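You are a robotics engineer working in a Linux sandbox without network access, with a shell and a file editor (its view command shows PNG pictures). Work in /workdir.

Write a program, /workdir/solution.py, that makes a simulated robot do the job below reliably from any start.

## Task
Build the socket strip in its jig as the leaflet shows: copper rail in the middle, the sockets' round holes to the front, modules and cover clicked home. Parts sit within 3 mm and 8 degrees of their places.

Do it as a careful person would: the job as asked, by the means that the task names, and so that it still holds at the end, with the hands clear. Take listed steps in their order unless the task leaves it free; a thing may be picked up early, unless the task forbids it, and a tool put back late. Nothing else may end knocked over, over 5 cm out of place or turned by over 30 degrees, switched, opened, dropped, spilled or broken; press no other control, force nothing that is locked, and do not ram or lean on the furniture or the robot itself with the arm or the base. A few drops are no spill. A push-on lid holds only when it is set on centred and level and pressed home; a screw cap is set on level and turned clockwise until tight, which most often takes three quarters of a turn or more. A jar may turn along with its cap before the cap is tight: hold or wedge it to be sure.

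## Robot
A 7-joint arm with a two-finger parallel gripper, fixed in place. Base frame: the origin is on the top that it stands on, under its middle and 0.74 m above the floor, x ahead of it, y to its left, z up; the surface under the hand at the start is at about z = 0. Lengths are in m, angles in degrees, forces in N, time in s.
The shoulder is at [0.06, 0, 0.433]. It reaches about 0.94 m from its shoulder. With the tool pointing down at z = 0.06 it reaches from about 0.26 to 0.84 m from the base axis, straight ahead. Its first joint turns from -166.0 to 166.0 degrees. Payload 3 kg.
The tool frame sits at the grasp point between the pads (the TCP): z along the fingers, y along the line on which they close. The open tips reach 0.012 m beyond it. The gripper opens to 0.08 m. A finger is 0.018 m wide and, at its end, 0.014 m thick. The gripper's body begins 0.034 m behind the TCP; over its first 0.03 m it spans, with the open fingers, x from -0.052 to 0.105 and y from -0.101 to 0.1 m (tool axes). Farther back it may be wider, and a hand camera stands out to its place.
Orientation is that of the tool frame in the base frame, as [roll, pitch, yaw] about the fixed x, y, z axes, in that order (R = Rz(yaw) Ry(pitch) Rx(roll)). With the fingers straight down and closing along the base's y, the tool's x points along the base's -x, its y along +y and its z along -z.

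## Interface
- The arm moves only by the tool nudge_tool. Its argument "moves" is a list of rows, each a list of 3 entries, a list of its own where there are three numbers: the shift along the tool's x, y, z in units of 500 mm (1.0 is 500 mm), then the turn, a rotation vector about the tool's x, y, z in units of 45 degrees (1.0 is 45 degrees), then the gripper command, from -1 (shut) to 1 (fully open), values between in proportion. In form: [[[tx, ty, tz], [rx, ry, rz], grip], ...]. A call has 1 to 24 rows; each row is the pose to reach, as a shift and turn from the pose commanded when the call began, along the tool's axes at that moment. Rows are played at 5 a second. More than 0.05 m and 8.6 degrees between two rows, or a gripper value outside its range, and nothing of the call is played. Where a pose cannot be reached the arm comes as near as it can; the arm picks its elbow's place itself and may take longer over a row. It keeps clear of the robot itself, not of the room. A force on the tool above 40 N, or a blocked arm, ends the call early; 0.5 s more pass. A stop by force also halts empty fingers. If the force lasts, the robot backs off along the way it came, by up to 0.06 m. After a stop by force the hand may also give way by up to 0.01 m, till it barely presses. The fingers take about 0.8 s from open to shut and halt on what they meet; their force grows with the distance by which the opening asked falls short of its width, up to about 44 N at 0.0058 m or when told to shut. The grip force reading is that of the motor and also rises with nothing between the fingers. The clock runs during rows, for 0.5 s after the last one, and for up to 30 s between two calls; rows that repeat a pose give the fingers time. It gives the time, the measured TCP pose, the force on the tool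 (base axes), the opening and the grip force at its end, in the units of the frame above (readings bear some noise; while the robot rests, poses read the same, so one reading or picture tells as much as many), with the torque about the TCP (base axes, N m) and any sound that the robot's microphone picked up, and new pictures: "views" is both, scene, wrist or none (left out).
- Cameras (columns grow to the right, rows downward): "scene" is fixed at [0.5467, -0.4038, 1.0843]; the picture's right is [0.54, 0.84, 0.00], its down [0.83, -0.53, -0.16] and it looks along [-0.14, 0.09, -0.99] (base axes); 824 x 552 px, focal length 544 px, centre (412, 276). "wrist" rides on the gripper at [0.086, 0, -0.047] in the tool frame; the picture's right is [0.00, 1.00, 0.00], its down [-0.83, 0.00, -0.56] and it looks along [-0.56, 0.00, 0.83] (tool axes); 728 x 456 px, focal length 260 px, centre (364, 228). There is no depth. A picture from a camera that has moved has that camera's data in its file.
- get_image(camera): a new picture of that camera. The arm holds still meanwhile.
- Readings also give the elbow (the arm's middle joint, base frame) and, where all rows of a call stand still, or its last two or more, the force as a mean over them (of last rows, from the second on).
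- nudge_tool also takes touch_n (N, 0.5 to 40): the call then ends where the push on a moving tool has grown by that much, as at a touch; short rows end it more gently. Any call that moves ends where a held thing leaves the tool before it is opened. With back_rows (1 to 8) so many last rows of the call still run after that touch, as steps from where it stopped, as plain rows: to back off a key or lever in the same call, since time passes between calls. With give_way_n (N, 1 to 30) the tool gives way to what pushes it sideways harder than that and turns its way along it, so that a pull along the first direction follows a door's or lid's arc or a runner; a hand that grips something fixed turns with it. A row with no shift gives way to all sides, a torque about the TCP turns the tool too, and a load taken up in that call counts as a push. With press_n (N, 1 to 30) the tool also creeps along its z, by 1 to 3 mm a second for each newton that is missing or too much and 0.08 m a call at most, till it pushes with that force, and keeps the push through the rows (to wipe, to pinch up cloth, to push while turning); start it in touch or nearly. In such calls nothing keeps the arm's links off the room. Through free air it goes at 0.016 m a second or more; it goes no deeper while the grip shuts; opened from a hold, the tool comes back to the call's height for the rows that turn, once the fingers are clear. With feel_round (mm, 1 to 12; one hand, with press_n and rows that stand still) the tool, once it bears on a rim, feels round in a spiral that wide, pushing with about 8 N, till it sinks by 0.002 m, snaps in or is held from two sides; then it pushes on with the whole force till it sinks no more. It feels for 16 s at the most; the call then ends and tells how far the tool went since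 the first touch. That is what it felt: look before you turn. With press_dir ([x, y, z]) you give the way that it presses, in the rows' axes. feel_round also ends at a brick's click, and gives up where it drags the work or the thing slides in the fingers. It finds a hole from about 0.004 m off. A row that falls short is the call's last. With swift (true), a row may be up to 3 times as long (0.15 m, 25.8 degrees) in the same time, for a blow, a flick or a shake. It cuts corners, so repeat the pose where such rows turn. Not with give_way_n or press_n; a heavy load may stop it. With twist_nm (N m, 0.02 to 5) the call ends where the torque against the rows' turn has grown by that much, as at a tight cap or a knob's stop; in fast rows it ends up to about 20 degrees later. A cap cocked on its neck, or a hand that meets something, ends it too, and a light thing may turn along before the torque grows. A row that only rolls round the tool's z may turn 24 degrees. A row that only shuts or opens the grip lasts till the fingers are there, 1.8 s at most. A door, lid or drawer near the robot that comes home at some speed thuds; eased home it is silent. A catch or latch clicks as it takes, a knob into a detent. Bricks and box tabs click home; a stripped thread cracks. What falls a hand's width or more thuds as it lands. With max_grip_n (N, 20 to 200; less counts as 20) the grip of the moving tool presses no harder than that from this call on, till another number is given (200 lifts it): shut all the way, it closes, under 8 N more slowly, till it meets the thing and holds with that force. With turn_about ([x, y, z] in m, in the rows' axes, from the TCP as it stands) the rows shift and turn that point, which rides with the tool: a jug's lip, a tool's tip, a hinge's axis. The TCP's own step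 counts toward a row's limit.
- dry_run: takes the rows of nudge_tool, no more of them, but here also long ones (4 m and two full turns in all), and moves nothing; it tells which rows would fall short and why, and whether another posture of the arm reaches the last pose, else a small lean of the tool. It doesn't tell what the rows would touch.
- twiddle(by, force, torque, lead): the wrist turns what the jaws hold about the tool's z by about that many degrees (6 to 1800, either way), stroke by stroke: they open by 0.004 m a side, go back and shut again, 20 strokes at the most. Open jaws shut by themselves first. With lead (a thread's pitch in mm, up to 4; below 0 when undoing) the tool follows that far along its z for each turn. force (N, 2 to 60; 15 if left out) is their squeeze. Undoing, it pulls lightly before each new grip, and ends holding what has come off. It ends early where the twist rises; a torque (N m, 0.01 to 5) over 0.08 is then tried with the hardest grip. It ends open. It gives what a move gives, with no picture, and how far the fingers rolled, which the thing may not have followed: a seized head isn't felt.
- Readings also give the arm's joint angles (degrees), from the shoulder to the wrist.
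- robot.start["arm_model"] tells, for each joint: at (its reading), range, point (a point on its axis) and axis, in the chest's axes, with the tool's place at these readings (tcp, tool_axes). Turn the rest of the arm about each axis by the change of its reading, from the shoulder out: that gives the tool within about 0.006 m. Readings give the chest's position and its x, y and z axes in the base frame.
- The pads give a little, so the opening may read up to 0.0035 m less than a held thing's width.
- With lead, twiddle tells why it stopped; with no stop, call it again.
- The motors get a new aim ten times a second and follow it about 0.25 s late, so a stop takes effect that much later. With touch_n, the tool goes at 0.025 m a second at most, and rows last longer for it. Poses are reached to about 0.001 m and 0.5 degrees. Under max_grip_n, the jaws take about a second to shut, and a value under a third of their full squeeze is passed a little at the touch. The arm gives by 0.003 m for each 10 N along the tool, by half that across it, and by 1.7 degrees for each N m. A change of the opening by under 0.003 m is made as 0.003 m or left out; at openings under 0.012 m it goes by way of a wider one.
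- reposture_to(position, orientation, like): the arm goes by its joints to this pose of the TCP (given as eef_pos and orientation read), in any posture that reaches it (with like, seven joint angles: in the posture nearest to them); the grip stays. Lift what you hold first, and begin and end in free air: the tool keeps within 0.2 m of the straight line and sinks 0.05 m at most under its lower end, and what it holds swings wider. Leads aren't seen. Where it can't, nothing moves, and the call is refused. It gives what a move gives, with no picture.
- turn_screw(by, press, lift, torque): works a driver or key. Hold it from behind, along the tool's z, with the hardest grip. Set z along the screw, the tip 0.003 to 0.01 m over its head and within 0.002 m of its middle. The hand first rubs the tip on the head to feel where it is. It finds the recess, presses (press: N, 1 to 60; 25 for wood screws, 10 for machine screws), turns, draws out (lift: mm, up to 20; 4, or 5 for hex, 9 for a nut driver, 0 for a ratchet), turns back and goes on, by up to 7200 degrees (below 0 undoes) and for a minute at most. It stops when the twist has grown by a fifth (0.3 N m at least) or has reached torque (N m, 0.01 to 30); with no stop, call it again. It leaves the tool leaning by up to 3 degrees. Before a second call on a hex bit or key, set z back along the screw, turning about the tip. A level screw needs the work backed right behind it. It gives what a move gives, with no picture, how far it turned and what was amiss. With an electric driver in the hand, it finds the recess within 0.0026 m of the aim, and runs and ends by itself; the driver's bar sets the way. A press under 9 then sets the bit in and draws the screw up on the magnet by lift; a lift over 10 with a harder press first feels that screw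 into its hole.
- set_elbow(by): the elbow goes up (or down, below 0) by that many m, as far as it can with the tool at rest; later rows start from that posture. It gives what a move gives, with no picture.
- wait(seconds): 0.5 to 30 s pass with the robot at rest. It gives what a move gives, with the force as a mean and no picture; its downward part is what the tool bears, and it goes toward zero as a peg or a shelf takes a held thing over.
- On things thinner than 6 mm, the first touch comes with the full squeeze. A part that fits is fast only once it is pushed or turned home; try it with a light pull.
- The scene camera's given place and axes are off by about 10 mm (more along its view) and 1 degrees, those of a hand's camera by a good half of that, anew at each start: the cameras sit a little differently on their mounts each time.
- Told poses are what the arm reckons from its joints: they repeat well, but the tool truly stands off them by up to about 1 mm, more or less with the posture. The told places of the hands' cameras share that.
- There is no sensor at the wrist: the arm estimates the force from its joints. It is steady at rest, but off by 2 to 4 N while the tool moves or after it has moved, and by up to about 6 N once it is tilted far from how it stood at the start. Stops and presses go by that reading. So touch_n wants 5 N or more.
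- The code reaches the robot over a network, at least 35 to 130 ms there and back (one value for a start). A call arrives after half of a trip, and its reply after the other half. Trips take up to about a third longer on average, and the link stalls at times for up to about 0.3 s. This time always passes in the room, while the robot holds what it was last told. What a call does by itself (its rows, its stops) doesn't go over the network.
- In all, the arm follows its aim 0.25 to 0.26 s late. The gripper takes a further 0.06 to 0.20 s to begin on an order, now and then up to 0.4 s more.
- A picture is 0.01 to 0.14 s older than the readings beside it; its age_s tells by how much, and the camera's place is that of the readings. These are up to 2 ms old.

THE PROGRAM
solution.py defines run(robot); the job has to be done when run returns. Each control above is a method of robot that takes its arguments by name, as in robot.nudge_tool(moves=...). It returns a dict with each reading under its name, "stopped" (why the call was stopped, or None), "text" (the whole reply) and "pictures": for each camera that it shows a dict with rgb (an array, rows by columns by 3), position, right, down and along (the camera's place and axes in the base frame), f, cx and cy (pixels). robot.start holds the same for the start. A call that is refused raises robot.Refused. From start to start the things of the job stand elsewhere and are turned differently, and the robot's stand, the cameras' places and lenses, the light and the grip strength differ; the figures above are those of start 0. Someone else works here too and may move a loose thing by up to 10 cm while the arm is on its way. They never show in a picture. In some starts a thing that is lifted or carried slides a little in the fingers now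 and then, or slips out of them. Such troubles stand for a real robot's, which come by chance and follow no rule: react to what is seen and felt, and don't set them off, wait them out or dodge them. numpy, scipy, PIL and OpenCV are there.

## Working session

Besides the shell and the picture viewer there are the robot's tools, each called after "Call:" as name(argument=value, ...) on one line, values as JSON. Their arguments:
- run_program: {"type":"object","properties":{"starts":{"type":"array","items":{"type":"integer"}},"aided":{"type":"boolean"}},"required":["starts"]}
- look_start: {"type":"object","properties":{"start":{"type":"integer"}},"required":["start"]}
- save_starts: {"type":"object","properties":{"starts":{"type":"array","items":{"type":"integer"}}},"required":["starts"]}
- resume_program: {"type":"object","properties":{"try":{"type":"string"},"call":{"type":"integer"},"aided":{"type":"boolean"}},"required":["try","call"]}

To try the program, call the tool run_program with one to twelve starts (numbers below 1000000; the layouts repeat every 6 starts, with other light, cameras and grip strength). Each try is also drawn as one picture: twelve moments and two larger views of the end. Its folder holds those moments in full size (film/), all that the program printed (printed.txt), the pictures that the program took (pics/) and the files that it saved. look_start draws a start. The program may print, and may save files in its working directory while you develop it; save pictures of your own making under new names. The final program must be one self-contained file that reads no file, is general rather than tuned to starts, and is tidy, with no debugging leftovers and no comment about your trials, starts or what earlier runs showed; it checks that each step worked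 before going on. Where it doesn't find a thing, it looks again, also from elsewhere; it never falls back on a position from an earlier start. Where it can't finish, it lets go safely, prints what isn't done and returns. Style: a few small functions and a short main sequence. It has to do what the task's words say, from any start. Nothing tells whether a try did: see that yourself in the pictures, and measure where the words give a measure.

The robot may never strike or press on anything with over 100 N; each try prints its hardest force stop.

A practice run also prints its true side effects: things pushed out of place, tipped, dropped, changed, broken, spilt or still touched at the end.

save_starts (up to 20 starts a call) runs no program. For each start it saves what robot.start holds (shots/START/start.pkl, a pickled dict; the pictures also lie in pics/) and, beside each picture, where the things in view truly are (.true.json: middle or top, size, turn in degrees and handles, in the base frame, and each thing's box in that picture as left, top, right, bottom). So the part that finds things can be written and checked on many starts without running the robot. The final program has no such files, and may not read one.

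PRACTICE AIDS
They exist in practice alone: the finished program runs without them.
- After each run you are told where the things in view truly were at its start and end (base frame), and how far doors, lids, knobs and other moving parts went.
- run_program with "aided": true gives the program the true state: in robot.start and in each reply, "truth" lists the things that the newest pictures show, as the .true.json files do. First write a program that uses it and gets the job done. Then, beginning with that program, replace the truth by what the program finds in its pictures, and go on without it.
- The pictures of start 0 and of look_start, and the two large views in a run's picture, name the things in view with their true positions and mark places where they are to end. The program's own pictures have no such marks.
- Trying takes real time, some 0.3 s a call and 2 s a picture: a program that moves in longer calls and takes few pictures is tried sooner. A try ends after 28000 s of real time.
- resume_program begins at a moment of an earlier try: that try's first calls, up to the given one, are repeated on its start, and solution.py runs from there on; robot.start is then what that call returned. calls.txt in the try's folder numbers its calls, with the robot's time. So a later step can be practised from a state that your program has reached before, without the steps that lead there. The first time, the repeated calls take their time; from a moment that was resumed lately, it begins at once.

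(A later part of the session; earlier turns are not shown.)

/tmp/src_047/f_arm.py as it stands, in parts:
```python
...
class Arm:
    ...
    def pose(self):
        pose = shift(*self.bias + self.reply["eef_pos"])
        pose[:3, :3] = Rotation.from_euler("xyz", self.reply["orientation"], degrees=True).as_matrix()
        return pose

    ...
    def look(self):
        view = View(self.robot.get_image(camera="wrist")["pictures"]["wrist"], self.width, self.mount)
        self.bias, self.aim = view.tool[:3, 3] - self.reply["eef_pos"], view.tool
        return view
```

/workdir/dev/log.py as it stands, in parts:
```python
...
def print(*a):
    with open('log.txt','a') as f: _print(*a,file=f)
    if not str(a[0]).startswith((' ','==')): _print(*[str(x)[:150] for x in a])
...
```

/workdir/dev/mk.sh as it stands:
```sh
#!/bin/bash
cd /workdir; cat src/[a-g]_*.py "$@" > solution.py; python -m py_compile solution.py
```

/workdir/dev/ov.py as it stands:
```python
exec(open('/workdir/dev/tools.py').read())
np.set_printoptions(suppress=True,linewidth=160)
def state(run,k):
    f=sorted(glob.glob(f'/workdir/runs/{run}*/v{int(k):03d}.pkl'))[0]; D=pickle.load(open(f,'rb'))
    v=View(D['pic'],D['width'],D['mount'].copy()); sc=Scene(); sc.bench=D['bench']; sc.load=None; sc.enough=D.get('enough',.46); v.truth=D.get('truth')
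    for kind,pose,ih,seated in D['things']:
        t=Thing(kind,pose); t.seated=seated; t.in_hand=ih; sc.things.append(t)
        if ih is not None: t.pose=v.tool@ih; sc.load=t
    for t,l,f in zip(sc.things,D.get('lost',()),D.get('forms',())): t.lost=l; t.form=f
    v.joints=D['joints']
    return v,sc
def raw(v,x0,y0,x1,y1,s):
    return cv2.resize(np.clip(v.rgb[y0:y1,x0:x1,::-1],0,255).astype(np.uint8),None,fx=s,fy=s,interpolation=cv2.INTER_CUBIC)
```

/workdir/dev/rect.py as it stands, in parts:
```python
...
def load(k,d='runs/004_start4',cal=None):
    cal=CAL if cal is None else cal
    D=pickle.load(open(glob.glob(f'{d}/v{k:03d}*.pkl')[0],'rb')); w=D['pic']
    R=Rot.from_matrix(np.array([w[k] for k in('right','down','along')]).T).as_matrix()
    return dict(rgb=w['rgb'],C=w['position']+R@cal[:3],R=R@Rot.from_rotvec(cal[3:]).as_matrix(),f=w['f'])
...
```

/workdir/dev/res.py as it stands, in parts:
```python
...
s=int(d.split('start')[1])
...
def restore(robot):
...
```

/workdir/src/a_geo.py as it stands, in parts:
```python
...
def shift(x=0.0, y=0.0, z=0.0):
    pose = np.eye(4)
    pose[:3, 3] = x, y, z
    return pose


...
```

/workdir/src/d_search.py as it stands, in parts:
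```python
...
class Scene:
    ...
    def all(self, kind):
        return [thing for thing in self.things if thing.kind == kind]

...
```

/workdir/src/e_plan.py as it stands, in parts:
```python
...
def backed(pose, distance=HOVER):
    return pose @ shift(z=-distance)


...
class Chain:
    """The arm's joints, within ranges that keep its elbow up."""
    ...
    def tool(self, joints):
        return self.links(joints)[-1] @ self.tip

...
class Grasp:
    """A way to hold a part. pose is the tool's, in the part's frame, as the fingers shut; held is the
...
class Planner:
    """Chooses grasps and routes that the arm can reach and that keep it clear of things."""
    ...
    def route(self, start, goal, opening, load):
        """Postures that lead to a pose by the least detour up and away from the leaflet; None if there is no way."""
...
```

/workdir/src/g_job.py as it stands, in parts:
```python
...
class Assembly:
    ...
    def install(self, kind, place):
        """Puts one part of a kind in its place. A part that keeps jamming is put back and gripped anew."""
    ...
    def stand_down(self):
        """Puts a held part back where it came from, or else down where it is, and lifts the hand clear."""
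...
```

```bash
cd /workdir; cat /tmp/body.py; python dev/res.py 047_start89 35 /tmp/body.py; cat > /tmp/t3.py <<'E'
exec(open('/workdir/dev/ov.py').read())
v,sc=state('047_start89',35); S=pickle.load(open('/workdir/runs/047_start89/start.pkl','rb')); ch=Chain(S); pl=Planner(ch,sc)
part=[s for s in sc.all('socket') if abs(s.pose[0,3]-.225)<.01][0]; g=Grasp('socket',0,0,20,0)
for q in pl.route(v.joints,backed(part.pose@g.pose),.058,None): print(q.round(),(ch.tool(q)[:3,3]*1000).round())
E
python /tmp/t3.py
```

```text
_mv=Arm.move
def _m(s,goal,*a,**k):
    r=_mv(s,goal,*a,**k)
    if sys._getframe(1).f_code.co_name=='rake':
        aim,bias=s.aim,s.bias; s.look(); s.robot.get_image(camera='scene'); s.aim,s.bias=aim,bias
    return r
Arm.move=_m
def run(robot):
    job=restore(robot); job.arm.opening=.012; job.arm.look()
    try: job.install('socket',shift(.1025,0,.004))
    except Failure as e: print('Stopped',e)
    job.stand_down()
try 047_start89 call 217
[-32.  18.  -0. 143.  -0.  18. -32.] [ 457. -250.  164.]
[ -59.   25.    9.  155.  -26.   12. -118.] [ 305. -235.   87.]
[ -87.   31.   19.  166.  -51.    6. -204.] [ 228. -135.   72.]
[ -66.   34.    4.  166.  -79.   -5. -172.] [227. -75.  72.]
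```

Call:
resume_program(try="047_start89", call=217, aided=true)

```text
start 89: the program ran to its end; ended at 632 s after 102 calls; force stops 0; side effects: none; picture: runs/048_start89/film.png
truly, at the start (base frame, m): bottom shell middle [0.247, -0.371, 0.007], turned 8.0 degrees; brass rail middle [0.4, -0.13, 0.013], turned 0.0 degrees; copper rail middle [0.4, -0.1, 0.013], turned 0.0 degrees; brass rail middle [0.4, -0.16, 0.013], turned 0.0 degrees; cord boot middle [0.704, -0.178, 0.014], turned 43.0 degrees; socket module middle [0.147, -0.232, 0.018], turned 31.0 degrees; socket module middle [0.01, -0.209, 0.018], turned -38.0 degrees; socket module middle [0.225, -0.058, 0.018], turned 7.0 degrees; socket module middle [0.209, -0.126, 0.018], turned 2.0 degrees; switch module middle [0.654, -0.3, 0.019], turned 3.0 degrees; breaker module middle [0.701, -0.245, 0.02], turned 8.0 degrees; charger module middle [0.619, -0.114, 0.018], turned 13.0 degrees; surge module middle [0.623, -0.198, 0.018], turned -3.0 degrees; strip cover middle [0.633, -0.378, 0.016], turned 5.0 degrees
truly, at the end (base frame, m): bottom shell middle [0.408, -0.249, 0.015], turned 0.0 degrees; cord boot middle [0.704, -0.178, 0.014], turned 43.0 degrees; socket module middle [0.364, -0.249, 0.031], turned 0.0 degrees; socket module middle [0.411, -0.249, 0.031], turned 0.0 degrees; socket module middle [0.503, -0.249, 0.03], turned 0.0 degrees; socket module middle [0.456, -0.249, 0.03], turned 0.0 degrees; switch module middle [0.654, -0.3, 0.019], turned 3.0 degrees; breaker module middle [0.701, -0.245, 0.02], turned 8.0 degrees; charger module middle [0.619, -0.114, 0.018], turned 13.0 degrees; surge module middle [0.623, -0.198, 0.018], turned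 -3.0 degrees; strip cover middle [0.633, -0.378, 0.016], turned 5.0 degrees; leaflet middle [0.477, 0.042, 0.133], turned 1.0 degrees
!   refused it found no way there; nothing moved
!   refused it found no way there; nothing moved
```

```bash
cd /workdir; head -70 runs/048_start89/log.txt | cut -c1-190
```

```text
  look v1 bias [0.6 1.  0.3]
== socket real 322s
  plan socket (456.8,-248.3,12.0) yaw -0.0 tilt 0.0 (180, 0, 0, 0)  2.5 0s
    swing [-32.  32.   0. 139.   0.   9. -32.] off 0.0 z87 t314 F[0.4, -1.7, -1.2] w58.3 g0.0
    move _m [ 0.1 -0.   0.1 -0.   0.  -0.5] t315 F[0.6, -0.8, -1.1] w68.4 g0.0
  look v2 bias [0.7 1.1 0.3]
  NOFIND socket [0.0] (456.8,-248.3,12.0) yaw -0.0 tilt 0.0 [ 0.  0.  0. -0.  0. -0.] 1s
    move _m [ 0.1  0.1 -0.4  0.1 -0.1  0. ] t318 F[1.2, -1.4, -0.8] w11.8 g0.0
    swing [-55.  46.  10.  97.  11.  57.  35.] off 1.0 z121 t320 F[0.3, -1.0, 0.1] w11.8 g0.0
  look v3 bias [0.2 0.8 0.6]
  TRUTH socket module [0.364, -0.25, 0.031] -1.0 tilt 0 [0.013, 0.048]
  TRUTH socket module [0.41, -0.25, 0.031] 0.0 tilt 0 [0.013, 0.049]
  TRUTH socket module [0.456, -0.25, 0.03] 0.0 tilt 0 [0.012, 0.047]
    swing [-26.  37.  -9. 120. -29.  34.  -4.] off 1.0 z111 t322 F[-0.6, -1.6, -1.4] w11.8 g0.1
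    swing [  3.  27. -28. 143. -70.  12. -42.] off 1.0 z122 t324 F[0.0, -0.4, -0.4] w11.8 g0.1
  look v4 bias [0.1 1.5 0.4]
  TRUTH socket module [0.364, -0.25, 0.031] -1.0 tilt 0 [0.013, 0.048]
  TRUTH socket module [0.41, -0.25, 0.031] 0.0 tilt 0 [0.013, 0.049]
  TRUTH socket module [0.456, -0.25, 0.03] 0.0 tilt 0 [0.012, 0.047]
    swing [-28.  38.  -9. 112. -11.  51. -27.] off 1.0 z121 t326 F[-0.4, -2.8, -0.5] w11.8 g0.1
  look v5 bias [0.5 1.1 0. ]
  TRUTH socket module [0.364, -0.25, 0.031] -1.0 tilt 0 [0.013, 0.048]
  TRUTH socket module [0.41, -0.25, 0.031] 0.0 tilt 0 [0.013, 0.049]
  TRUTH socket module [0.456, -0.25, 0.03] 0.0 tilt 0 [0.012, 0.047]
  NORECOVER socket [0.0] (456.8,-248.3,12.0) yaw -0.0 tilt 0.0 22s
    swing [-59.  30.  13. 129.  16.  41.  29.] off 1.0 z121 t350 F[2.6, -2.3, -0.6] w11.8 g0.2
  look v6 bias [0.  0.8 0.3]
  TRUTH socket module [0.364, -0.25, 0.031] -1.0 tilt 0 [0.013, 0.048]
  TRUTH socket module [0.41, -0.25, 0.031] 0.0 tilt 0 [0.013, 0.049]
  TRUTH socket module [0.456, -0.25, 0.03] 0.0 tilt 0 [0.012, 0.047]
  NORECOVER socket [0.0] (456.8,-248.3,12.0) yaw -0.0 tilt 0.0 20s
    swing [-18.  42.  -6. 103.  -7.  58. -18.] off 0.0 z122 t372 F[-1.7, -4.3, 0.6] w11.8 g0.1
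  look v7 bias [0.6 1.1 0.1]
  TRUTH socket module [0.364, -0.25, 0.031] -1.0 tilt 0 [0.013, 0.048]
  TRUTH socket module [0.41, -0.25, 0.031] 0.0 tilt 0 [0.013, 0.049]
  TRUTH socket module [0.456, -0.25, 0.03] 0.0 tilt 0 [0.012, 0.047]
  NORECOVER socket [0.26] (456.8,-248.3,12.0) yaw -0.0 tilt 0.0 20s
    swing [-54.  35.   8.  99.  13.  65.  36.] off 2.0 z221 t394 F[1.7, -1.3, 0.5] w11.8 g0.0
  look v8 bias [0.3 0.3 0.2]
  TRUTH socket module [0.364, -0.25, 0.031] -1.0 tilt 0 [0.013, 0.048]
  TRUTH socket module [0.41, -0.25, 0.031] 0.0 tilt 0 [0.013, 0.049]
  TRUTH socket module [0.456, -0.25, 0.03] 0.0 tilt 0 [0.012, 0.047]
  NORECOVER socket [0.0] (456.8,-248.3,12.0) yaw -0.0 tilt 0.0 19s
    swing [-17.   6.  -7. 149. -58.  26. -60.] off 2.0 z222 t416 F[0.4, -0.4, -0.8] w11.8 g0.0
  look v9 bias [0.6 1.4 0.3]
  TRUTH socket module [0.364, -0.25, 0.031] -1.0 tilt 0 [0.013, 0.048]
  TRUTH socket module [0.41, -0.25, 0.031] 0.0 tilt 0 [0.013, 0.049]
  TRUTH socket module [0.456, -0.25, 0.03] 0.0 tilt 0 [0.012, 0.047]
  NORECOVER socket [0.0] (456.8,-248.3,12.0) yaw -0.0 tilt 0.0 19s
  hunted socket (456.8,-248.3,12.0) yaw -0.0 tilt 0.0 True [0.32, 0.34, 0.26]
  plan socket (224.9,-55.9,0.0) yaw 7.5 tilt 0.0 (0, 0, 20, 0) via (238.9,-370.8,0.0) yaw 7.9 tilt 0.0 2.5 177s
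    swing [ -53.   18.    7.  158.  -55.   16. -132.] off 1.0 z110 t440 F[0.4, -2.7, -0.7] w11.8 g0.0
    swing [ -87.   31.   19.  166.  -51.    6. -204.] off 11.0 z72 t442 F[0.0, -1.7, -1.2] w11.8 g0.1
!   refused it found no way there; nothing moved
    move _m [-0.   0.7 -0.8 -0.   0.   0. ] t443 F[1.6, -2.7, -1.6] w11.8 g0.1
    move _m [-0.  -0.3 -0.6 -0.1  0.   0.1] t444 F[0.6, -1.8, 0.2] w11.8 g0.1
    swing [ -66.   34.    4.  166.  -79.   -5. -172.] off 12.0 z72 t444 F[0.6, -1.8, 0.2] w11.8 g0.1
    move _m [ 0.3 -0.  -0.4 -0.1  0.   0.1] t446 F[1.0, -1.9, 0.3] w67.9 g0.1
  look v10 bias [0.2 1.3 0.4]
  TRUTH socket module [0.364, -0.25, 0.031] -1.0 tilt 0 [0.013, 0.048]
  TRUTH socket module [0.456, -0.25, 0.03] 0.0 tilt 0 [0.012, 0.047]
  find socket [(0.67, 0.67)] (225.3,-56.6,-0.0) yaw 7.0 tilt 0.0 [ 0.3 -0.8 -0.   0.   0.  -0.4] 1s
    move _m [-0.4  0.2 -0.3 -0.1 -0.1 -0.4] t448 F[3.0, -2.1, 0.9] w58.1 g0.0
    move _m [ 0.2 -0.1 -0.4 -0.1 -0.1 -0.4] t450 F[0.3, -3.0, 0.4] w58.1 g0.0
    move _m [ 0.3 -0.5 -1.4  0.2 -0.2 -0.3] t452 F[1.2, -1.7, 4.6] w48.7 g37.6
    move _m [ 0.2  0.1  0.2  0.3 -0.2 -0.2] t453 F[1.8, -0.8, -0.6] w48.0 g34.9
    swing [ -89.   31.   20.  166.  -52.    7. -204.] off 8.0 z72 t456 F[1.3, -2.3, 0.8] w48.0 g35.2
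!   refused it found no way there; nothing moved
    move _m [-0.4  0.4  0.5  0.  -0.3 -0.4] t457 F[0.5, -1.4, 0.1] w48.0 g35.2
    move _m [ 0.4  0.2  0.7  0.2 -0.  -0.4] t458 F[0.3, -0.6, 0.2] w48.0 g35.3
```

```bash
cd /workdir; cat > /tmp/body2.py <<'E'

def run(robot):
    job=restore(robot); job.arm.opening=job.arm.width; job.arm.look()
    for t in job.scene.all('socket'):
        if t.pose[2,3]>.008: t.seated=True
    try: job.install('socket',shift(.1025,0,.004))
    except Failure as e: print('Stopped',e)
    job.stand_down()
E
python dev/res.py 047_start89 35 /tmp/body2.py
```

```text
try 047_start89 call 217
```

Call:
resume_program(try="047_start89", call=228, aided=true)

```text
start 89: the program ran to its end; ended at 411 s after 63 calls; force stops 0; side effects: none; picture: runs/049_start89/film.png
truly, at the start (base frame, m): bottom shell middle [0.247, -0.371, 0.007], turned 8.0 degrees; brass rail middle [0.4, -0.13, 0.013], turned 0.0 degrees; copper rail middle [0.4, -0.1, 0.013], turned 0.0 degrees; brass rail middle [0.4, -0.16, 0.013], turned 0.0 degrees; cord boot middle [0.704, -0.178, 0.014], turned 43.0 degrees; socket module middle [0.147, -0.232, 0.018], turned 31.0 degrees; socket module middle [0.01, -0.209, 0.018], turned -38.0 degrees; socket module middle [0.225, -0.058, 0.018], turned 7.0 degrees; socket module middle [0.209, -0.126, 0.018], turned 2.0 degrees; switch module middle [0.654, -0.3, 0.019], turned 3.0 degrees; breaker module middle [0.701, -0.245, 0.02], turned 8.0 degrees; charger module middle [0.619, -0.114, 0.018], turned 13.0 degrees; surge module middle [0.623, -0.198, 0.018], turned -3.0 degrees; strip cover middle [0.633, -0.378, 0.016], turned 5.0 degrees
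truly, at the end (base frame, m): bottom shell middle [0.408, -0.25, 0.015], turned 0.0 degrees; cord boot middle [0.704, -0.178, 0.014], turned 43.0 degrees; socket module middle [0.364, -0.25, 0.031], turned 0.0 degrees; socket module middle [0.411, -0.25, 0.031], turned 0.0 degrees; socket module middle [0.503, -0.25, 0.03], turned 0.0 degrees; socket module middle [0.456, -0.25, 0.03], turned 0.0 degrees; switch module middle [0.654, -0.3, 0.019], turned 3.0 degrees; breaker module middle [0.701, -0.245, 0.02], turned 8.0 degrees; charger module middle [0.619, -0.114, 0.018], turned 13.0 degrees; surge module middle [0.623, -0.198, 0.018], turned -3.0 degrees; strip cover middle [0.633, -0.378, 0.016], turned 5.0 degrees; leaflet middle [0.477, 0.042, 0.133], turned 1.0 degrees
!   refused it found no way there; nothing moved
!   swing [ -66.   34.    4.  166.  -79.   -5. -172.] off 43.0 z88 t333 F[2.2, -2.0, -0.4] w58.3 g0.1 out of reach, approached as far as the arm can=row 1 (row 1: the arm would meet the robot's body; short by 0.012 m 
socket: the arm didn't get there
!   refused it found no way there; nothing moved
```

```bash
cd /workdir; head -40 runs/049_start89/log.txt | cut -c1-170
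```

```text
  look v1 bias [0.1 1.  0.4]
== socket real 16s
  plan socket (224.9,-55.9,0.0) yaw 7.5 tilt 0.0 (0, 0, 20, 0) via (238.9,-370.8,0.0) yaw 7.9 tilt 0.0 2.5 3s
!   refused it found no way there; nothing moved
    move <genexpr> [  3.3   1.7 -11.1  -0.8   0.8  -0.2] t333 F[2.2, -2.0, -0.4] w58.3 g0.1 out of reach, approached as far as the arm can=row 1 (row 1: the arm would mee
!   swing [ -66.   34.    4.  166.  -79.   -5. -172.] off 43.0 z88 t333 F[2.2, -2.0, -0.4] w58.3 g0.1 out of reach, approached as far as the arm can=row 1 (row 1: the arm
socket: the arm didn't get there
    move install [ 0. -0.  0.  0. -0. -0.] t334 F[2.2, -2.0, -0.4] w58.3 g0.1
  plan socket (224.9,-55.9,0.0) yaw 7.5 tilt 0.0 (0, -10, 20, 10) via (238.9,-370.8,0.0) yaw 7.9 tilt 0.0 2.5 3s
    swing [ -76.   27.   18.  165.  -39.   14. -204.] off 2.0 z72 t338 F[1.9, -3.4, -0.3] w58.3 g0.1
    swing [ -77.   31.   20.  167.  -64.   12. -179.] off 1.0 z72 t340 F[1.9, -2.8, -0.2] w58.3 g0.1
    move grip [ 0.1 -0.8  0.3  0.1  0.  -0. ] t341 F[0.8, -2.7, -0.7] w68.4 g0.2
  look v2 bias [0.3 1.2 0.6]
  find socket [(0.66, 0.66)] (225.2,-56.8,0.0) yaw 6.9 tilt 0.0 [ 0.2 -0.9 -0.  -0.   0.  -0.5] 1s
    move settle [ 0.1  0.1  0.4  0.1  0.1 -0.1] t343 F[2.3, -2.2, 1.6] w58.3 g0.0
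    move take [ 0.4  0.4  0.3  0.1  0.1 -0.1] t346 F[-0.8, -1.0, 1.4] w58.3 g0.0
    move grip [ 0.3  0.1 -1.6 -0.2  0.2 -0.1] t347 F[0.1, -2.7, 5.3] w49.0 g37.9
    move take [-0.   0.3  0.5 -0.3  0.2  0.2] t348 F[1.0, -3.1, -1.1] w46.1 g36.9
    swing [-107.   29.   40.  159.  -48.   30. -204.] off 0.0 z95 t351 F[1.3, -3.0, -0.7] w46.1 g37.3
!   refused it found no way there; nothing moved
    move <genexpr> [ 0.   0.1  0.2  0.1 -0.6 -0.6] t352 F[-0.2, -1.1, 0.4] w46.1 g37.3
    move <genexpr> [ 0.3 -0.3 -0.5 -0.1 -0.3 -0.6] t354 F[2.2, -1.6, 1.2] w46.1 g37.6
    move <genexpr> [ 0.   0.4 -0.   0.2 -0.  -0.4] t355 F[-0.3, -1.1, 0.2] w46.1 g37.8
    move <genexpr> [-0.   0.2 -0.2 -0.3 -0.3 -0.2] t356 F[0.6, -2.9, 0.0] w46.1 g37.6
    move <genexpr> [ 0.1 -0.2  0.1 -0.4 -0.1 -0.5] t357 F[1.2, -1.5, -1.5] w46.1 g37.2
    move <genexpr> [-0.3  0.1  0.3 -0.3 -0.1 -0.5] t358 F[-0.9, -3.9, -0.1] w46.1 g37.1
    move <genexpr> [ 0.1  0.1 -0.3 -0.4 -0.1 -0.5] t359 F[2.3, -2.0, -0.8] w46.1 g36.9
    move <genexpr> [-0.1 -0.2  0.  -0.2  0.2 -0.5] t360 F[0.6, -1.8, 1.0] w46.1 g37.2
    move <genexpr> [ 0.1 -0.4  0.  -0.4  0.2 -0.7] t362 F[1.2, -2.4, 0.5] w46.1 g37.1
    move <genexpr> [-1.1  0.1 -0.1 -0.5  0.3 -0.7] t363 F[1.7, -3.2, 2.2] w46.1 g37.3
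    move <genexpr> [-0.6  0.2  0.2 -0.1  0.3 -0.5] t364 F[0.0, -2.5, 0.2] w46.1 g37.0
    move <genexpr> [-1.   0.1  0.3 -0.   0.4 -0.7] t365 F[0.9, -2.1, 0.2] w46.1 g37.3
    move <genexpr> [-1.1  0.5  0.3  0.   0.4 -0.6] t366 F[1.1, -1.1, -1.1] w46.1 g36.9
    move <genexpr> [-0.6  0.6 -0.   0.2  0.3 -0.7] t367 F[0.5, -2.3, -0.3] w46.1 g37.3
    move <genexpr> [-0.4  0.2 -0.1 -0.   0.3 -0.8] t368 F[2.4, -2.2, -0.1] w46.1 g37.3
    move <genexpr> [ 0.1  1.4  0.8  0.1  0.4 -0.6] t370 F[1.9, -3.1, 0.0] w46.1 g37.4
    move <genexpr> [ 0.4  1.3 -0.   0.3  0.3 -0.7] t371 F[1.2, -3.4, 0.0] w46.1 g36.8
    move <genexpr> [ 0.5  1.   1.1  0.2 -0.  -0.6] t372 F[1.2, -2.5, 0.2] w46.1 g36.9
    move <genexpr> [ 1.1  0.8  0.4  0.4 -0.1 -0.5] t373 F[1.6, -3.5, -0.6] w46.1 g37.7
    move <genexpr> [ 1.7  0.9  0.2  0.  -0.1 -0.4] t374 F[-0.1, -1.9, 0.2] w46.1 g37.7
```

```bash
cd /workdir; dev/mk.sh dev/log.py; rm -rf /tmp/src_050; cp -r src /tmp/src_050; awk 'length>120{print FILENAME": "FNR}' src/*.py
```

```text
(no output)
```

Call:
run_program(starts=[91,92,93,94,95,96,97,98,99,100,101,107], aided=true)

```text
start 91: the program ran to its end; ended at 613 s after 391 calls; force stops 0; side effects: none; picture: runs/050_start91/film.png
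truly, at the start (base frame, m): bottom shell middle [0.3, -0.685, 0.007], turned 91.0 degrees; brass rail middle [0.08, -0.45, 0.013], turned 90.0 degrees; copper rail middle [0.05, -0.45, 0.013], turned 90.0 degrees; brass rail middle [0.11, -0.45, 0.013], turned 90.0 degrees; cord boot middle [0.133, -0.191, 0.014], turned 115.0 degrees; socket module middle [0.179, -0.705, 0.018], turned 91.0 degrees; socket module middle [0.201, -0.776, 0.018], turned 92.0 degrees; socket module middle [0.043, -0.643, 0.018], turned 67.0 degrees; socket module middle [0.112, -0.792, 0.018], turned 72.0 degrees; switch module middle [0.212, -0.14, 0.019], turned 114.0 degrees; breaker module middle [0.278, -0.236, 0.02], turned 60.0 degrees; charger module middle [-0.004, -0.37, 0.018], turned 107.0 degrees; surge module middle [0.03, -0.22, 0.018], turned 95.0 degrees; strip cover middle [0.343, -0.268, 0.016], turned 90.0 degrees; leaflet middle [-0.159, -0.505, 0.133], turned 87.0 degrees
truly, at the end (base frame, m): bottom shell middle [0.2, -0.442, 0.015], turned 90.0 degrees; cord boot middle [0.201, -0.616, 0.026], turned 90.0 degrees; socket module middle [0.2, -0.394, 0.03], turned 90.0 degrees; socket module middle [0.2, -0.44, 0.03], turned 90.0 degrees; socket module middle [0.2, -0.348, 0.03], turned 90.0 degrees; socket module middle [0.2, -0.486, 0.03], turned 90.0 degrees; switch module middle [0.2, -0.577, 0.031], turned 90.0 degrees; breaker module middle [0.2, -0.55, 0.032], turned 90.0 degrees; charger module middle [0.2, -0.303, 0.03], turned 91.0 degrees; surge module middle [0.2, -0.527, 0.03], turned 90.0 degrees; strip cover middle [0.2, -0.45, 0.032], turned 90.0 degrees; leaflet middle [-0.159, -0.505, 0.133], turned 87.0 degrees

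start 92: the program ran to its end; ended at 620 s after 410 calls; force stops 0; side effects: none; picture: runs/050_start92/film.png
truly, at the start (base frame, m): bottom shell middle [0.176, -0.364, 0.007], turned 2.0 degrees; brass rail middle [0.4, -0.13, 0.013], turned 0.0 degrees; copper rail middle [0.4, -0.1, 0.013], turned 0.0 degrees; brass rail middle [0.4, -0.16, 0.013], turned 0.0 degrees; cord boot middle [0.754, -0.121, 0.014], turned -6.0 degrees; socket module middle [0.13, -0.247, 0.018], turned -6.0 degrees; socket module middle [0.04, -0.205, 0.018], turned 8.0 degrees; socket module middle [0.256, -0.1, 0.018], turned 31.0 degrees; socket module middle [0.145, -0.152, 0.018], turned -6.0 degrees; switch module middle [0.684, -0.141, 0.019], turned 24.0 degrees; breaker module middle [0.759, -0.294, 0.02], turned 18.0 degrees; charger module middle [0.543, -0.143, 0.018], turned -8.0 degrees; surge module middle [0.658, -0.206, 0.018], turned -10.0 degrees; strip cover middle [0.609, -0.356, 0.016], turned 0.0 degrees; leaflet middle [0.421, 0.053, 0.133], turned 1.0 degrees
truly, at the end (base frame, m): bottom shell middle [0.409, -0.25, 0.015], turned 0.0 degrees; cord boot middle [0.235, -0.251, 0.026], turned 1.0 degrees; socket module middle [0.365, -0.25, 0.03], turned 0.0 degrees; socket module middle [0.458, -0.25, 0.03], turned 0.0 degrees; socket module middle [0.412, -0.25, 0.03], turned 0.0 degrees; socket module middle [0.503, -0.25, 0.03], turned 0.0 degrees; switch module middle [0.274, -0.25, 0.031], turned 0.0 degrees; breaker module middle [0.301, -0.25, 0.032], turned 0.0 degrees; charger module middle [0.548, -0.25, 0.03], turned 0.0 degrees; surge module middle [0.324, -0.25, 0.03], turned 0.0 degrees; strip cover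 middle [0.401, -0.25, 0.032], turned 0.0 degrees; leaflet middle [0.421, 0.053, 0.133], turned 1.0 degrees
brass: the fingers are empty

start 93: the program ran to its end; ended at 624 s after 416 calls; force stops 0; side effects: none; picture: runs/050_start93/film.png
truly, at the start (base frame, m): bottom shell middle [0.299, -0.324, 0.007], turned 3.0 degrees; brass rail middle [0.45, -0.08, 0.013], turned 0.0 degrees; copper rail middle [0.45, -0.05, 0.013], turned 0.0 degrees; brass rail middle [0.45, -0.11, 0.013], turned 0.0 degrees; cord boot middle [0.753, -0.107, 0.014], turned -20.0 degrees; socket module middle [0.176, -0.239, 0.018], turned -9.0 degrees; socket module middle [0.057, -0.269, 0.018], turned 16.0 degrees; socket module middle [0.25, -0.034, 0.018], turned 13.0 degrees; socket module middle [0.185, -0.089, 0.018], turned 4.0 degrees; switch module middle [0.736, -0.212, 0.019], turned -3.0 degrees; breaker module middle [0.788, -0.229, 0.02], turned -24.0 degrees; charger module middle [0.585, -0.096, 0.018], turned 35.0 degrees; surge module middle [0.659, -0.109, 0.018], turned 14.0 degrees; strip cover middle [0.704, -0.315, 0.016], turned 4.0 degrees; leaflet middle [0.514, 0.086, 0.133], turned 1.0 degrees
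truly, at the end (base frame, m): bottom shell middle [0.459, -0.199, 0.015], turned 0.0 degrees; cord boot middle [0.284, -0.199, 0.026], turned 0.0 degrees; socket module middle [0.462, -0.199, 0.03], turned 0.0 degrees; socket module middle [0.416, -0.199, 0.03], turned 0.0 degrees; socket module middle [0.508, -0.199, 0.03], turned 0.0 degrees; socket module middle [0.554, -0.199, 0.03], turned 0.0 degrees; switch module middle [0.324, -0.199, 0.031], turned 0.0 degrees; breaker module middle [0.351, -0.199, 0.032], turned 0.0 degrees; charger module middle [0.598, -0.199, 0.03], turned 0.0 degrees; surge module middle [0.374, -0.199, 0.03], turned 0.0 degrees; strip cover middle [0.451, -0.199, 0.032], turned 0.0 degrees; leaflet middle [0.514, 0.086, 0.133], turned 1.0 degrees
socket: the fingers are empty
socket: the fingers are empty

start 94: the program ran to its end; ended at 592 s after 399 calls; force stops 0; side effects: none; picture: runs/050_start94/film.png
truly, at the start (base frame, m): bottom shell middle [0.27, -0.302, 0.007], turned -7.0 degrees; brass rail middle [0.45, -0.08, 0.013], turned 0.0 degrees; copper rail middle [0.45, -0.05, 0.013], turned 0.0 degrees; brass rail middle [0.45, -0.11, 0.013], turned 0.0 degrees; cord boot middle [0.792, -0.144, 0.014], turned -26.0 degrees; socket module middle [0.188, -0.172, 0.018], turned -6.0 degrees; socket module middle [0.062, -0.205, 0.018], turned 24.0 degrees; socket module middle [0.263, -0.073, 0.018], turned 0.0 degrees; switch module middle [0.718, -0.191, 0.019], turned 8.0 degrees; breaker module middle [0.719, -0.134, 0.02], turned 15.0 degrees; charger module middle [0.659, -0.081, 0.018], turned -24.0 degrees; surge module middle [0.726, -0.069, 0.018], turned -30.0 degrees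; strip cover middle [0.706, -0.313, 0.016], turned 8.0 degrees; leaflet middle [0.494, 0.119, 0.133], turned -16.0 degrees
truly, at the end (base frame, m): bottom shell middle [0.459, -0.2, 0.015], turned 0.0 degrees; socket module middle [0.461, -0.2, 0.03], turned 0.0 degrees; socket module middle [0.507, -0.2, 0.03], turned 0.0 degrees; socket module middle [0.415, -0.2, 0.03], turned 0.0 degrees; socket module middle [0.553, -0.2, 0.03], turned 0.0 degrees; breaker module middle [0.351, -0.199, 0.032], turned 0.0 degrees; charger module middle [0.598, -0.2, 0.03], turned 0.0 degrees; surge module middle [0.374, -0.2, 0.03], turned 0.0 degrees; strip cover middle [0.45, -0.2, 0.032], turned 0.0 degrees; leaflet middle [0.494, 0.119, 0.133], turned -16.0 degrees

start 95: the program ran to its end; ended at 606 s after 438 calls; force stops 0; side effects: none; picture: runs/050_start95/film.png
truly, at the start (base frame, m): bottom shell middle [0.247, -0.371, 0.007], turned 8.0 degrees; brass rail middle [0.4, -0.13, 0.013], turned 0.0 degrees; copper rail middle [0.4, -0.1, 0.013], turned 0.0 degrees; brass rail middle [0.4, -0.16, 0.013], turned 0.0 degrees; cord boot middle [0.704, -0.178, 0.014], turned 43.0 degrees; socket module middle [0.147, -0.232, 0.018], turned 31.0 degrees; socket module middle [0.225, -0.058, 0.018], turned 7.0 degrees; socket module middle [0.209, -0.126, 0.018], turned 2.0 degrees; switch module middle [0.654, -0.3, 0.019], turned 3.0 degrees; breaker module middle [0.701, -0.245, 0.02], turned 8.0 degrees; charger module middle [0.619, -0.114, 0.018], turned 13.0 degrees; surge module middle [0.623, -0.198, 0.018], turned -3.0 degrees; strip cover middle [0.633, -0.378, 0.016], turned 5.0 degrees
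truly, at the end (base frame, m): bottom shell middle [0.409, -0.25, 0.015], turned 0.0 degrees; cord boot middle [0.235, -0.25, 0.026], turned 0.0 degrees; socket module middle [0.365, -0.25, 0.03], turned 0.0 degrees; socket module middle [0.411, -0.25, 0.03], turned 0.0 degrees; socket module middle [0.504, -0.25, 0.03], turned 0.0 degrees; socket module middle [0.458, -0.25, 0.03], turned 0.0 degrees; switch module middle [0.274, -0.25, 0.031], turned 0.0 degrees; breaker module middle [0.301, -0.25, 0.032], turned 0.0 degrees; charger module middle [0.548, -0.25, 0.03], turned 0.0 degrees; surge module middle [0.324, -0.25, 0.03], turned 0.0 degrees; strip cover middle [0.401, -0.25, 0.032], turned 0.0 degrees; leaflet middle [0.477, 0.042, 0.133], turned 1.0 degrees
!   refused it found no way there; nothing moved
!   refused it found no way there; nothing moved

start 96: the program ran to its end; ended at 551 s after 387 calls; force stops 0; side effects: none; picture: runs/050_start96/film.png
truly, at the start (base frame, m): bottom shell middle [0.293, -0.337, 0.007], turned -3.0 degrees; brass rail middle [0.452, -0.079, 0.013], turned 0.0 degrees; copper rail middle [0.45, -0.05, 0.013], turned 0.0 degrees; brass rail middle [0.44, -0.109, 0.013], turned 0.0 degrees; cord boot middle [0.761, -0.023, 0.014], turned 35.0 degrees; socket module middle [0.2, -0.252, 0.018], turned 13.0 degrees; socket module middle [0.05, -0.295, 0.018], turned -15.0 degrees; socket module middle [0.263, -0.102, 0.018], turned -14.0 degrees; socket module middle [0.117, -0.185, 0.018], turned 15.0 degrees; switch module middle [0.701, -0.204, 0.019], turned 0.0 degrees; breaker module middle [0.801, -0.166, 0.02], turned -24.0 degrees; charger module middle [0.561, -0.002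, 0.018], turned 4.0 degrees; surge module middle [0.731, -0.147, 0.018], turned -11.0 degrees; strip cover middle [0.696, -0.313, 0.016], turned 6.0 degrees; leaflet middle [0.543, 0.142, 0.133], turned 1.0 degrees
truly, at the end (base frame, m): bottom shell middle [0.458, -0.2, 0.015], turned 0.0 degrees; cord boot middle [0.284, -0.201, 0.026], turned 0.0 degrees; socket module middle [0.46, -0.2, 0.03], turned 0.0 degrees; socket module middle [0.414, -0.2, 0.03], turned 0.0 degrees; socket module middle [0.506, -0.2, 0.03], turned 0.0 degrees; socket module middle [0.552, -0.2, 0.03], turned 0.0 degrees; switch module middle [0.323, -0.2, 0.031], turned 0.0 degrees; breaker module middle [0.35, -0.2, 0.032], turned 0.0 degrees; charger module middle [0.597, -0.2, 0.03], turned 0.0 degrees; surge module middle [0.373, -0.2, 0.03], turned 0.0 degrees; strip cover middle [0.449, -0.2, 0.032], turned 0.0 degrees; leaflet middle [0.543, 0.142, 0.133], turned 1.0 degrees

start 97: the program ran to its end; ended at 618 s after 399 calls; force stops 1, the hardest at 40 N; side effects: none; picture: runs/050_start97/film.png
truly, at the start (base frame, m): bottom shell middle [0.3, -0.685, 0.007], turned 91.0 degrees; brass rail middle [0.08, -0.45, 0.013], turned 90.0 degrees; copper rail middle [0.05, -0.45, 0.013], turned 90.0 degrees; brass rail middle [0.11, -0.45, 0.013], turned 90.0 degrees; cord boot middle [0.133, -0.191, 0.014], turned 115.0 degrees; socket module middle [0.179, -0.705, 0.018], turned 91.0 degrees; socket module middle [0.201, -0.776, 0.018], turned 92.0 degrees; socket module middle [0.043, -0.643, 0.018], turned 67.0 degrees; socket module middle [0.112, -0.792, 0.018], turned 72.0 degrees; switch module middle [0.212, -0.14, 0.019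], turned 114.0 degrees; breaker module middle [0.278, -0.236, 0.02], turned 60.0 degrees; charger module middle [-0.004, -0.37, 0.018], turned 107.0 degrees; surge module middle [0.03, -0.22, 0.018], turned 95.0 degrees; strip cover middle [0.343, -0.268, 0.016], turned 90.0 degrees; leaflet middle [-0.159, -0.505, 0.133], turned 87.0 degrees
truly, at the end (base frame, m): bottom shell middle [0.2, -0.442, 0.015], turned 90.0 degrees; socket module middle [0.2, -0.394, 0.03], turned 90.0 degrees; socket module middle [0.2, -0.44, 0.03], turned 90.0 degrees; socket module middle [0.2, -0.348, 0.03], turned 90.0 degrees; socket module middle [0.2, -0.486, 0.03], turned 90.0 degrees; breaker module middle [0.2, -0.55, 0.032], turned 90.0 degrees; charger module middle [0.2, -0.303, 0.03], turned 90.0 degrees; surge module middle [0.2, -0.527, 0.03], turned 90.0 degrees; strip cover middle [0.2, -0.45, 0.032], turned 90.0 degrees; leaflet middle [-0.159, -0.505, 0.133], turned 87.0 degrees

start 98: the program ran to its end; ended at 855 s after 547 calls; force stops 0; side effects: none; picture: runs/050_start98/film.png
truly, at the start (base frame, m): bottom shell middle [0.176, -0.364, 0.007], turned 2.0 degrees; brass rail middle [0.4, -0.13, 0.013], turned 0.0 degrees; copper rail middle [0.4, -0.1, 0.013], turned 0.0 degrees; brass rail middle [0.4, -0.16, 0.013], turned 0.0 degrees; cord boot middle [0.754, -0.121, 0.014], turned -6.0 degrees; socket module middle [0.13, -0.247, 0.018], turned -6.0 degrees; socket module middle [0.04, -0.205, 0.018], turned 8.0 degrees; socket module middle [0.256, -0.1, 0.018], turned 31.0 degrees; socket module middle [0.145, -0.152, 0.018], turned -6.0 degrees; switch module middle [0.684, -0.141, 0.019], turned 24.0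 degrees; breaker module middle [0.759, -0.294, 0.02], turned 18.0 degrees; charger module middle [0.543, -0.143, 0.018], turned -8.0 degrees; surge module middle [0.658, -0.206, 0.018], turned -10.0 degrees; strip cover middle [0.609, -0.356, 0.016], turned 0.0 degrees; leaflet middle [0.421, 0.053, 0.133], turned 1.0 degrees
truly, at the end (base frame, m): bottom shell middle [0.408, -0.25, 0.015], turned 0.0 degrees; cord boot middle [0.234, -0.251, 0.026], turned 0.0 degrees; socket module middle [0.365, -0.25, 0.03], turned 0.0 degrees; socket module middle [0.457, -0.25, 0.03], turned 0.0 degrees; socket module middle [0.411, -0.25, 0.03], turned 0.0 degrees; socket module middle [0.503, -0.25, 0.03], turned 0.0 degrees; switch module middle [0.273, -0.25, 0.031], turned 0.0 degrees; breaker module middle [0.3, -0.25, 0.032], turned 0.0 degrees; charger module middle [0.547, -0.25, 0.03], turned 0.0 degrees; surge module middle [0.323, -0.25, 0.03], turned 0.0 degrees; strip cover middle [0.4, -0.25, 0.032], turned 0.0 degrees; leaflet middle [0.421, 0.053, 0.133], turned 1.0 degrees
!   swing [-81.  31.   5. 139.   4.  35.   8.] off 2.0 z75 t251 F[0.0, 0.4, -3.1] w0.0 g14.2 stopped=the held thing left the tool; the commanded pose is now the measured one
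socket: the fingers are empty
socket: the fingers are empty
boot: it didn't go in
boot: it didn't go in
boot: it didn't go in
boot: it didn't go in
boot: it didn't go in

start 99: the program ran to its end; ended at 635 s after 463 calls; force stops 0; side effects: none; picture: runs/050_start99/film.png
truly, at the start (base frame, m): bottom shell middle [0.299, -0.324, 0.007], turned 3.0 degrees; brass rail middle [0.45, -0.08, 0.013], turned 0.0 degrees; copper rail middle [0.45, -0.05, 0.013], turned 0.0 degrees; brass rail middle [0.45, -0.11, 0.013], turned 0.0 degrees; cord boot middle [0.753, -0.107, 0.014], turned -20.0 degrees; socket module middle [0.176, -0.239, 0.018], turned -9.0 degrees; socket module middle [0.057, -0.269, 0.018], turned 16.0 degrees; socket module middle [0.25, -0.034, 0.018], turned 13.0 degrees; socket module middle [0.185, -0.089, 0.018], turned 4.0 degrees; switch module middle [0.736, -0.212, 0.019], turned -3.0 degrees; breaker module middle [0.788, -0.229, 0.02], turned -24.0 degrees; charger module middle [0.585, -0.096, 0.018], turned 35.0 degrees; surge module middle [0.659, -0.109, 0.018], turned 14.0 degrees; strip cover middle [0.704, -0.315, 0.016], turned 4.0 degrees
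truly, at the end (base frame, m): bottom shell middle [0.459, -0.2, 0.015], turned 0.0 degrees; cord boot middle [0.284, -0.199, 0.026], turned -1.0 degrees; socket module middle [0.461, -0.2, 0.03], turned 0.0 degrees; socket module middle [0.415, -0.2, 0.03], turned 0.0 degrees; socket module middle [0.507, -0.2, 0.03], turned 0.0 degrees; socket module middle [0.553, -0.2, 0.03], turned 0.0 degrees; switch module middle [0.324, -0.2, 0.031], turned 0.0 degrees; breaker module middle [0.351, -0.2, 0.032], turned 0.0 degrees; charger module middle [0.598, -0.2, 0.03], turned 0.0 degrees; surge module middle [0.374, -0.2, 0.03], turned 0.0 degrees; strip cover middle [0.45, -0.2, 0.032], turned 0.0 degrees; leaflet middle [0.514, 0.086, 0.133], turned 1.0 degrees
!   refused it found no way there; nothing moved
!   swing [-21.  28.  -5. 138.  -3.  21. -22.] off 139.0 z90 t252 F[0.6, 0.5, 1.1] w45.1 g38.0 out of reach, approached as far as the arm can=row 1 (row 1: joint 6, 7 at its end (1 is at the shoulder); short by 
socket: the arm didn't get there
!   refused it found no way there; nothing moved
!   swing [-31.   6.  -5. 148. -24.  29. -12.] off 132.0 z198 t260 F[1.0, 0.9, -0.3] w45.1 g37.3 out of reach, approached as far as the arm can=row 1 (row 1: joint 6, 7 at its end (1 is at the shoulder); short by
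socket: the arm didn't get there
!   refused it found no way there; nothing moved
!   swing [-21.  28.  -5. 138.  -3.  21. -22.] off 141.0 z122 t269 F[-0.2, 1.4, 0.4] w45.1 g37.9 out of reach, approached as far as the arm can=row 1 (row 1: joint 6, 7 at its end (1 is at the shoulder); short by
socket: the arm didn't get there
!   refused it found no way there; nothing moved
!   swing [-21.  28.  -5. 138.  -3.  21. -22.] off 139.0 z106 t277 F[-0.1, 1.7, -0.7] w45.1 g37.7 out of reach, approached as far as the arm can=row 1 (row 1: joint 6, 7 at its end (1 is at the shoulder); short b
socket: the arm didn't get there
socket: it didn't go in
cover: it didn't go in

start 100: the program ran to its end; ended at 452 s after 268 calls; force stops 0; side effects: none; picture: runs/050_start100/film.png
truly, at the start (base frame, m): bottom shell middle [0.27, -0.302, 0.007], turned -7.0 degrees; brass rail middle [0.45, -0.08, 0.013], turned 0.0 degrees; copper rail middle [0.45, -0.05, 0.013], turned 0.0 degrees; brass rail middle [0.45, -0.11, 0.013], turned 0.0 degrees; cord boot middle [0.792, -0.144, 0.014], turned -26.0 degrees; socket module middle [0.188, -0.172, 0.018], turned -6.0 degrees; socket module middle [0.263, -0.073, 0.018], turned 0.0 degrees; socket module middle [0.192, -0.013, 0.018], turned 29.0 degrees; switch module middle [0.718, -0.191, 0.019], turned 8.0 degrees; breaker module middle [0.719, -0.134, 0.02], turned 15.0 degrees; charger module middle [0.659, -0.081, 0.018], turned -24.0 degrees; surge module middle [0.726, -0.069, 0.018], turned -30.0 degrees; strip cover middle [0.706, -0.313, 0.016], turned 8.0 degrees
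truly, at the end (base frame, m): bottom shell middle [0.459, -0.2, 0.015], turned 0.0 degrees; brass rail middle [0.485, -0.215, 0.019], turned 0.0 degrees; copper rail middle [0.484, -0.2, 0.019], turned 0.0 degrees; brass rail middle [0.485, -0.184, 0.019], turned 0.0 degrees; cord boot middle [0.792, -0.144, 0.014], turned -26.0 degrees; socket module middle [0.462, -0.2, 0.03], turned 0.0 degrees; socket module middle [0.508, -0.2, 0.03], turned 0.0 degrees; socket module middle [0.416, -0.2, 0.031], turned 0.0 degrees; socket module middle [0.3, 0.049, 0.018], turned -103.0 degrees; switch module middle [0.718, -0.191, 0.019], turned 8.0 degrees; breaker module middle [0.719, -0.134, 0.02], turned 15.0 degrees; charger module middle [0.659, -0.081, 0.018], turned -24.0 degrees; surge module middle [0.726, -0.069, 0.018], turned -30.0 degrees; strip cover middle [0.706, -0.313, 0.016], turned 8.0 degrees; leaflet middle [0.494, 0.119, 0.133], turned -16.0 degrees
!   swing [ -0.  32. -14. 146. -14.  44. -12.] off 27.0 z83 t350 F[1.3, -1.1, 1.3] w0.0 g24.1 stopped=the held thing left the tool; the commanded pose is now the measured one
socket: the fingers are empty
socket: the fingers are empty
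Stopped, as the socket can't be reached. Not put in: socket, charger, surge, switch, breaker, boot, cover.

start 101: the program ran to its end; ended at 609 s after 428 calls; force stops 0; side effects: none; picture: runs/050_start101/film.png
truly, at the start (base frame, m): bottom shell middle [0.247, -0.371, 0.007], turned 8.0 degrees; brass rail middle [0.4, -0.13, 0.013], turned 0.0 degrees; copper rail middle [0.4, -0.1, 0.013], turned 0.0 degrees; brass rail middle [0.4, -0.16, 0.013], turned 0.0 degrees; cord boot middle [0.704, -0.178, 0.014], turned 43.0 degrees; socket module middle [0.147, -0.232, 0.018], turned 31.0 degrees; socket module middle [0.01, -0.209, 0.018], turned -38.0 degrees; socket module middle [0.225, -0.058, 0.018], turned 7.0 degrees; socket module middle [0.209, -0.126, 0.018], turned 2.0 degrees; switch module middle [0.654, -0.3, 0.019], turned 3.0 degrees; breaker module middle [0.701, -0.245, 0.02], turned 8.0 degrees; charger module middle [0.619, -0.114, 0.018], turned 13.0 degrees; surge module middle [0.623, -0.198, 0.018], turned -3.0 degrees; strip cover middle [0.633, -0.378, 0.016], turned 5.0 degrees
truly, at the end (base frame, m): bottom shell middle [0.408, -0.25, 0.015], turned 0.0 degrees; socket module middle [0.411, -0.25, 0.03], turned 0.0 degrees; socket module middle [0.364, -0.25, 0.03], turned 0.0 degrees; socket module middle [0.503, -0.25, 0.03], turned 0.0 degrees; socket module middle [0.457, -0.25, 0.03], turned 0.0 degrees; breaker module middle [0.3, -0.25, 0.032], turned 0.0 degrees; charger module middle [0.547, -0.25, 0.03], turned 0.0 degrees; surge module middle [0.323, -0.25, 0.03], turned 0.0 degrees; strip cover middle [0.4, -0.25, 0.032], turned 0.0 degrees; leaflet middle [0.477, 0.042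, 0.133], turned 1.0 degrees
!   refused it found no way there; nothing moved
!   refused it found no way there; nothing moved

start 107: the program ran to its end; ended at 689 s after 507 calls; force stops 0; side effects: none; picture: runs/050_start107/film.png
truly, at the start (base frame, m): bottom shell middle [0.247, -0.371, 0.007], turned 8.0 degrees; brass rail middle [0.4, -0.13, 0.013], turned 0.0 degrees; copper rail middle [0.4, -0.1, 0.013], turned 0.0 degrees; brass rail middle [0.4, -0.16, 0.013], turned 0.0 degrees; cord boot middle [0.704, -0.178, 0.014], turned 43.0 degrees; socket module middle [0.147, -0.232, 0.018], turned 31.0 degrees; socket module middle [0.01, -0.209, 0.018], turned -38.0 degrees; socket module middle [0.225, -0.058, 0.018], turned 7.0 degrees; socket module middle [0.209, -0.126, 0.018], turned 2.0 degrees; switch module middle [0.654, -0.3, 0.019], turned 3.0 degrees; breaker module middle [0.701, -0.245, 0.02], turned 8.0 degrees; charger module middle [0.619, -0.114, 0.018], turned 13.0 degrees; surge module middle [0.623, -0.198, 0.018], turned -3.0 degrees; strip cover middle [0.633, -0.378, 0.016], turned 5.0 degrees
truly, at the end (base frame, m): bottom shell middle [0.409, -0.25, 0.015], turned 0.0 degrees; cord boot middle [0.234, -0.251, 0.026], turned 0.0 degrees; socket module middle [0.365, -0.25, 0.03], turned 0.0 degrees; socket module middle [0.411, -0.25, 0.03], turned 0.0 degrees; socket module middle [0.503, -0.25, 0.03], turned 0.0 degrees; socket module middle [0.457, -0.25, 0.03], turned 0.0 degrees; switch module middle [0.274, -0.25, 0.031], turned 0.0 degrees; breaker module middle [0.301, -0.25, 0.032], turned 0.0 degrees; charger module middle [0.548, -0.25, 0.03], turned 0.0 degrees; surge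 module middle [0.324, -0.25, 0.03], turned 0.0 degrees; strip cover middle [0.4, -0.25, 0.032], turned 0.0 degrees; leaflet middle [0.477, 0.042, 0.133], turned 1.0 degrees
!   refused it found no way there; nothing moved
!   refused it found no way there; nothing moved
boot: it didn't go in
boot: it didn't go in
boot: it didn't go in
boot: it didn't go in
boot: it didn't go in
```

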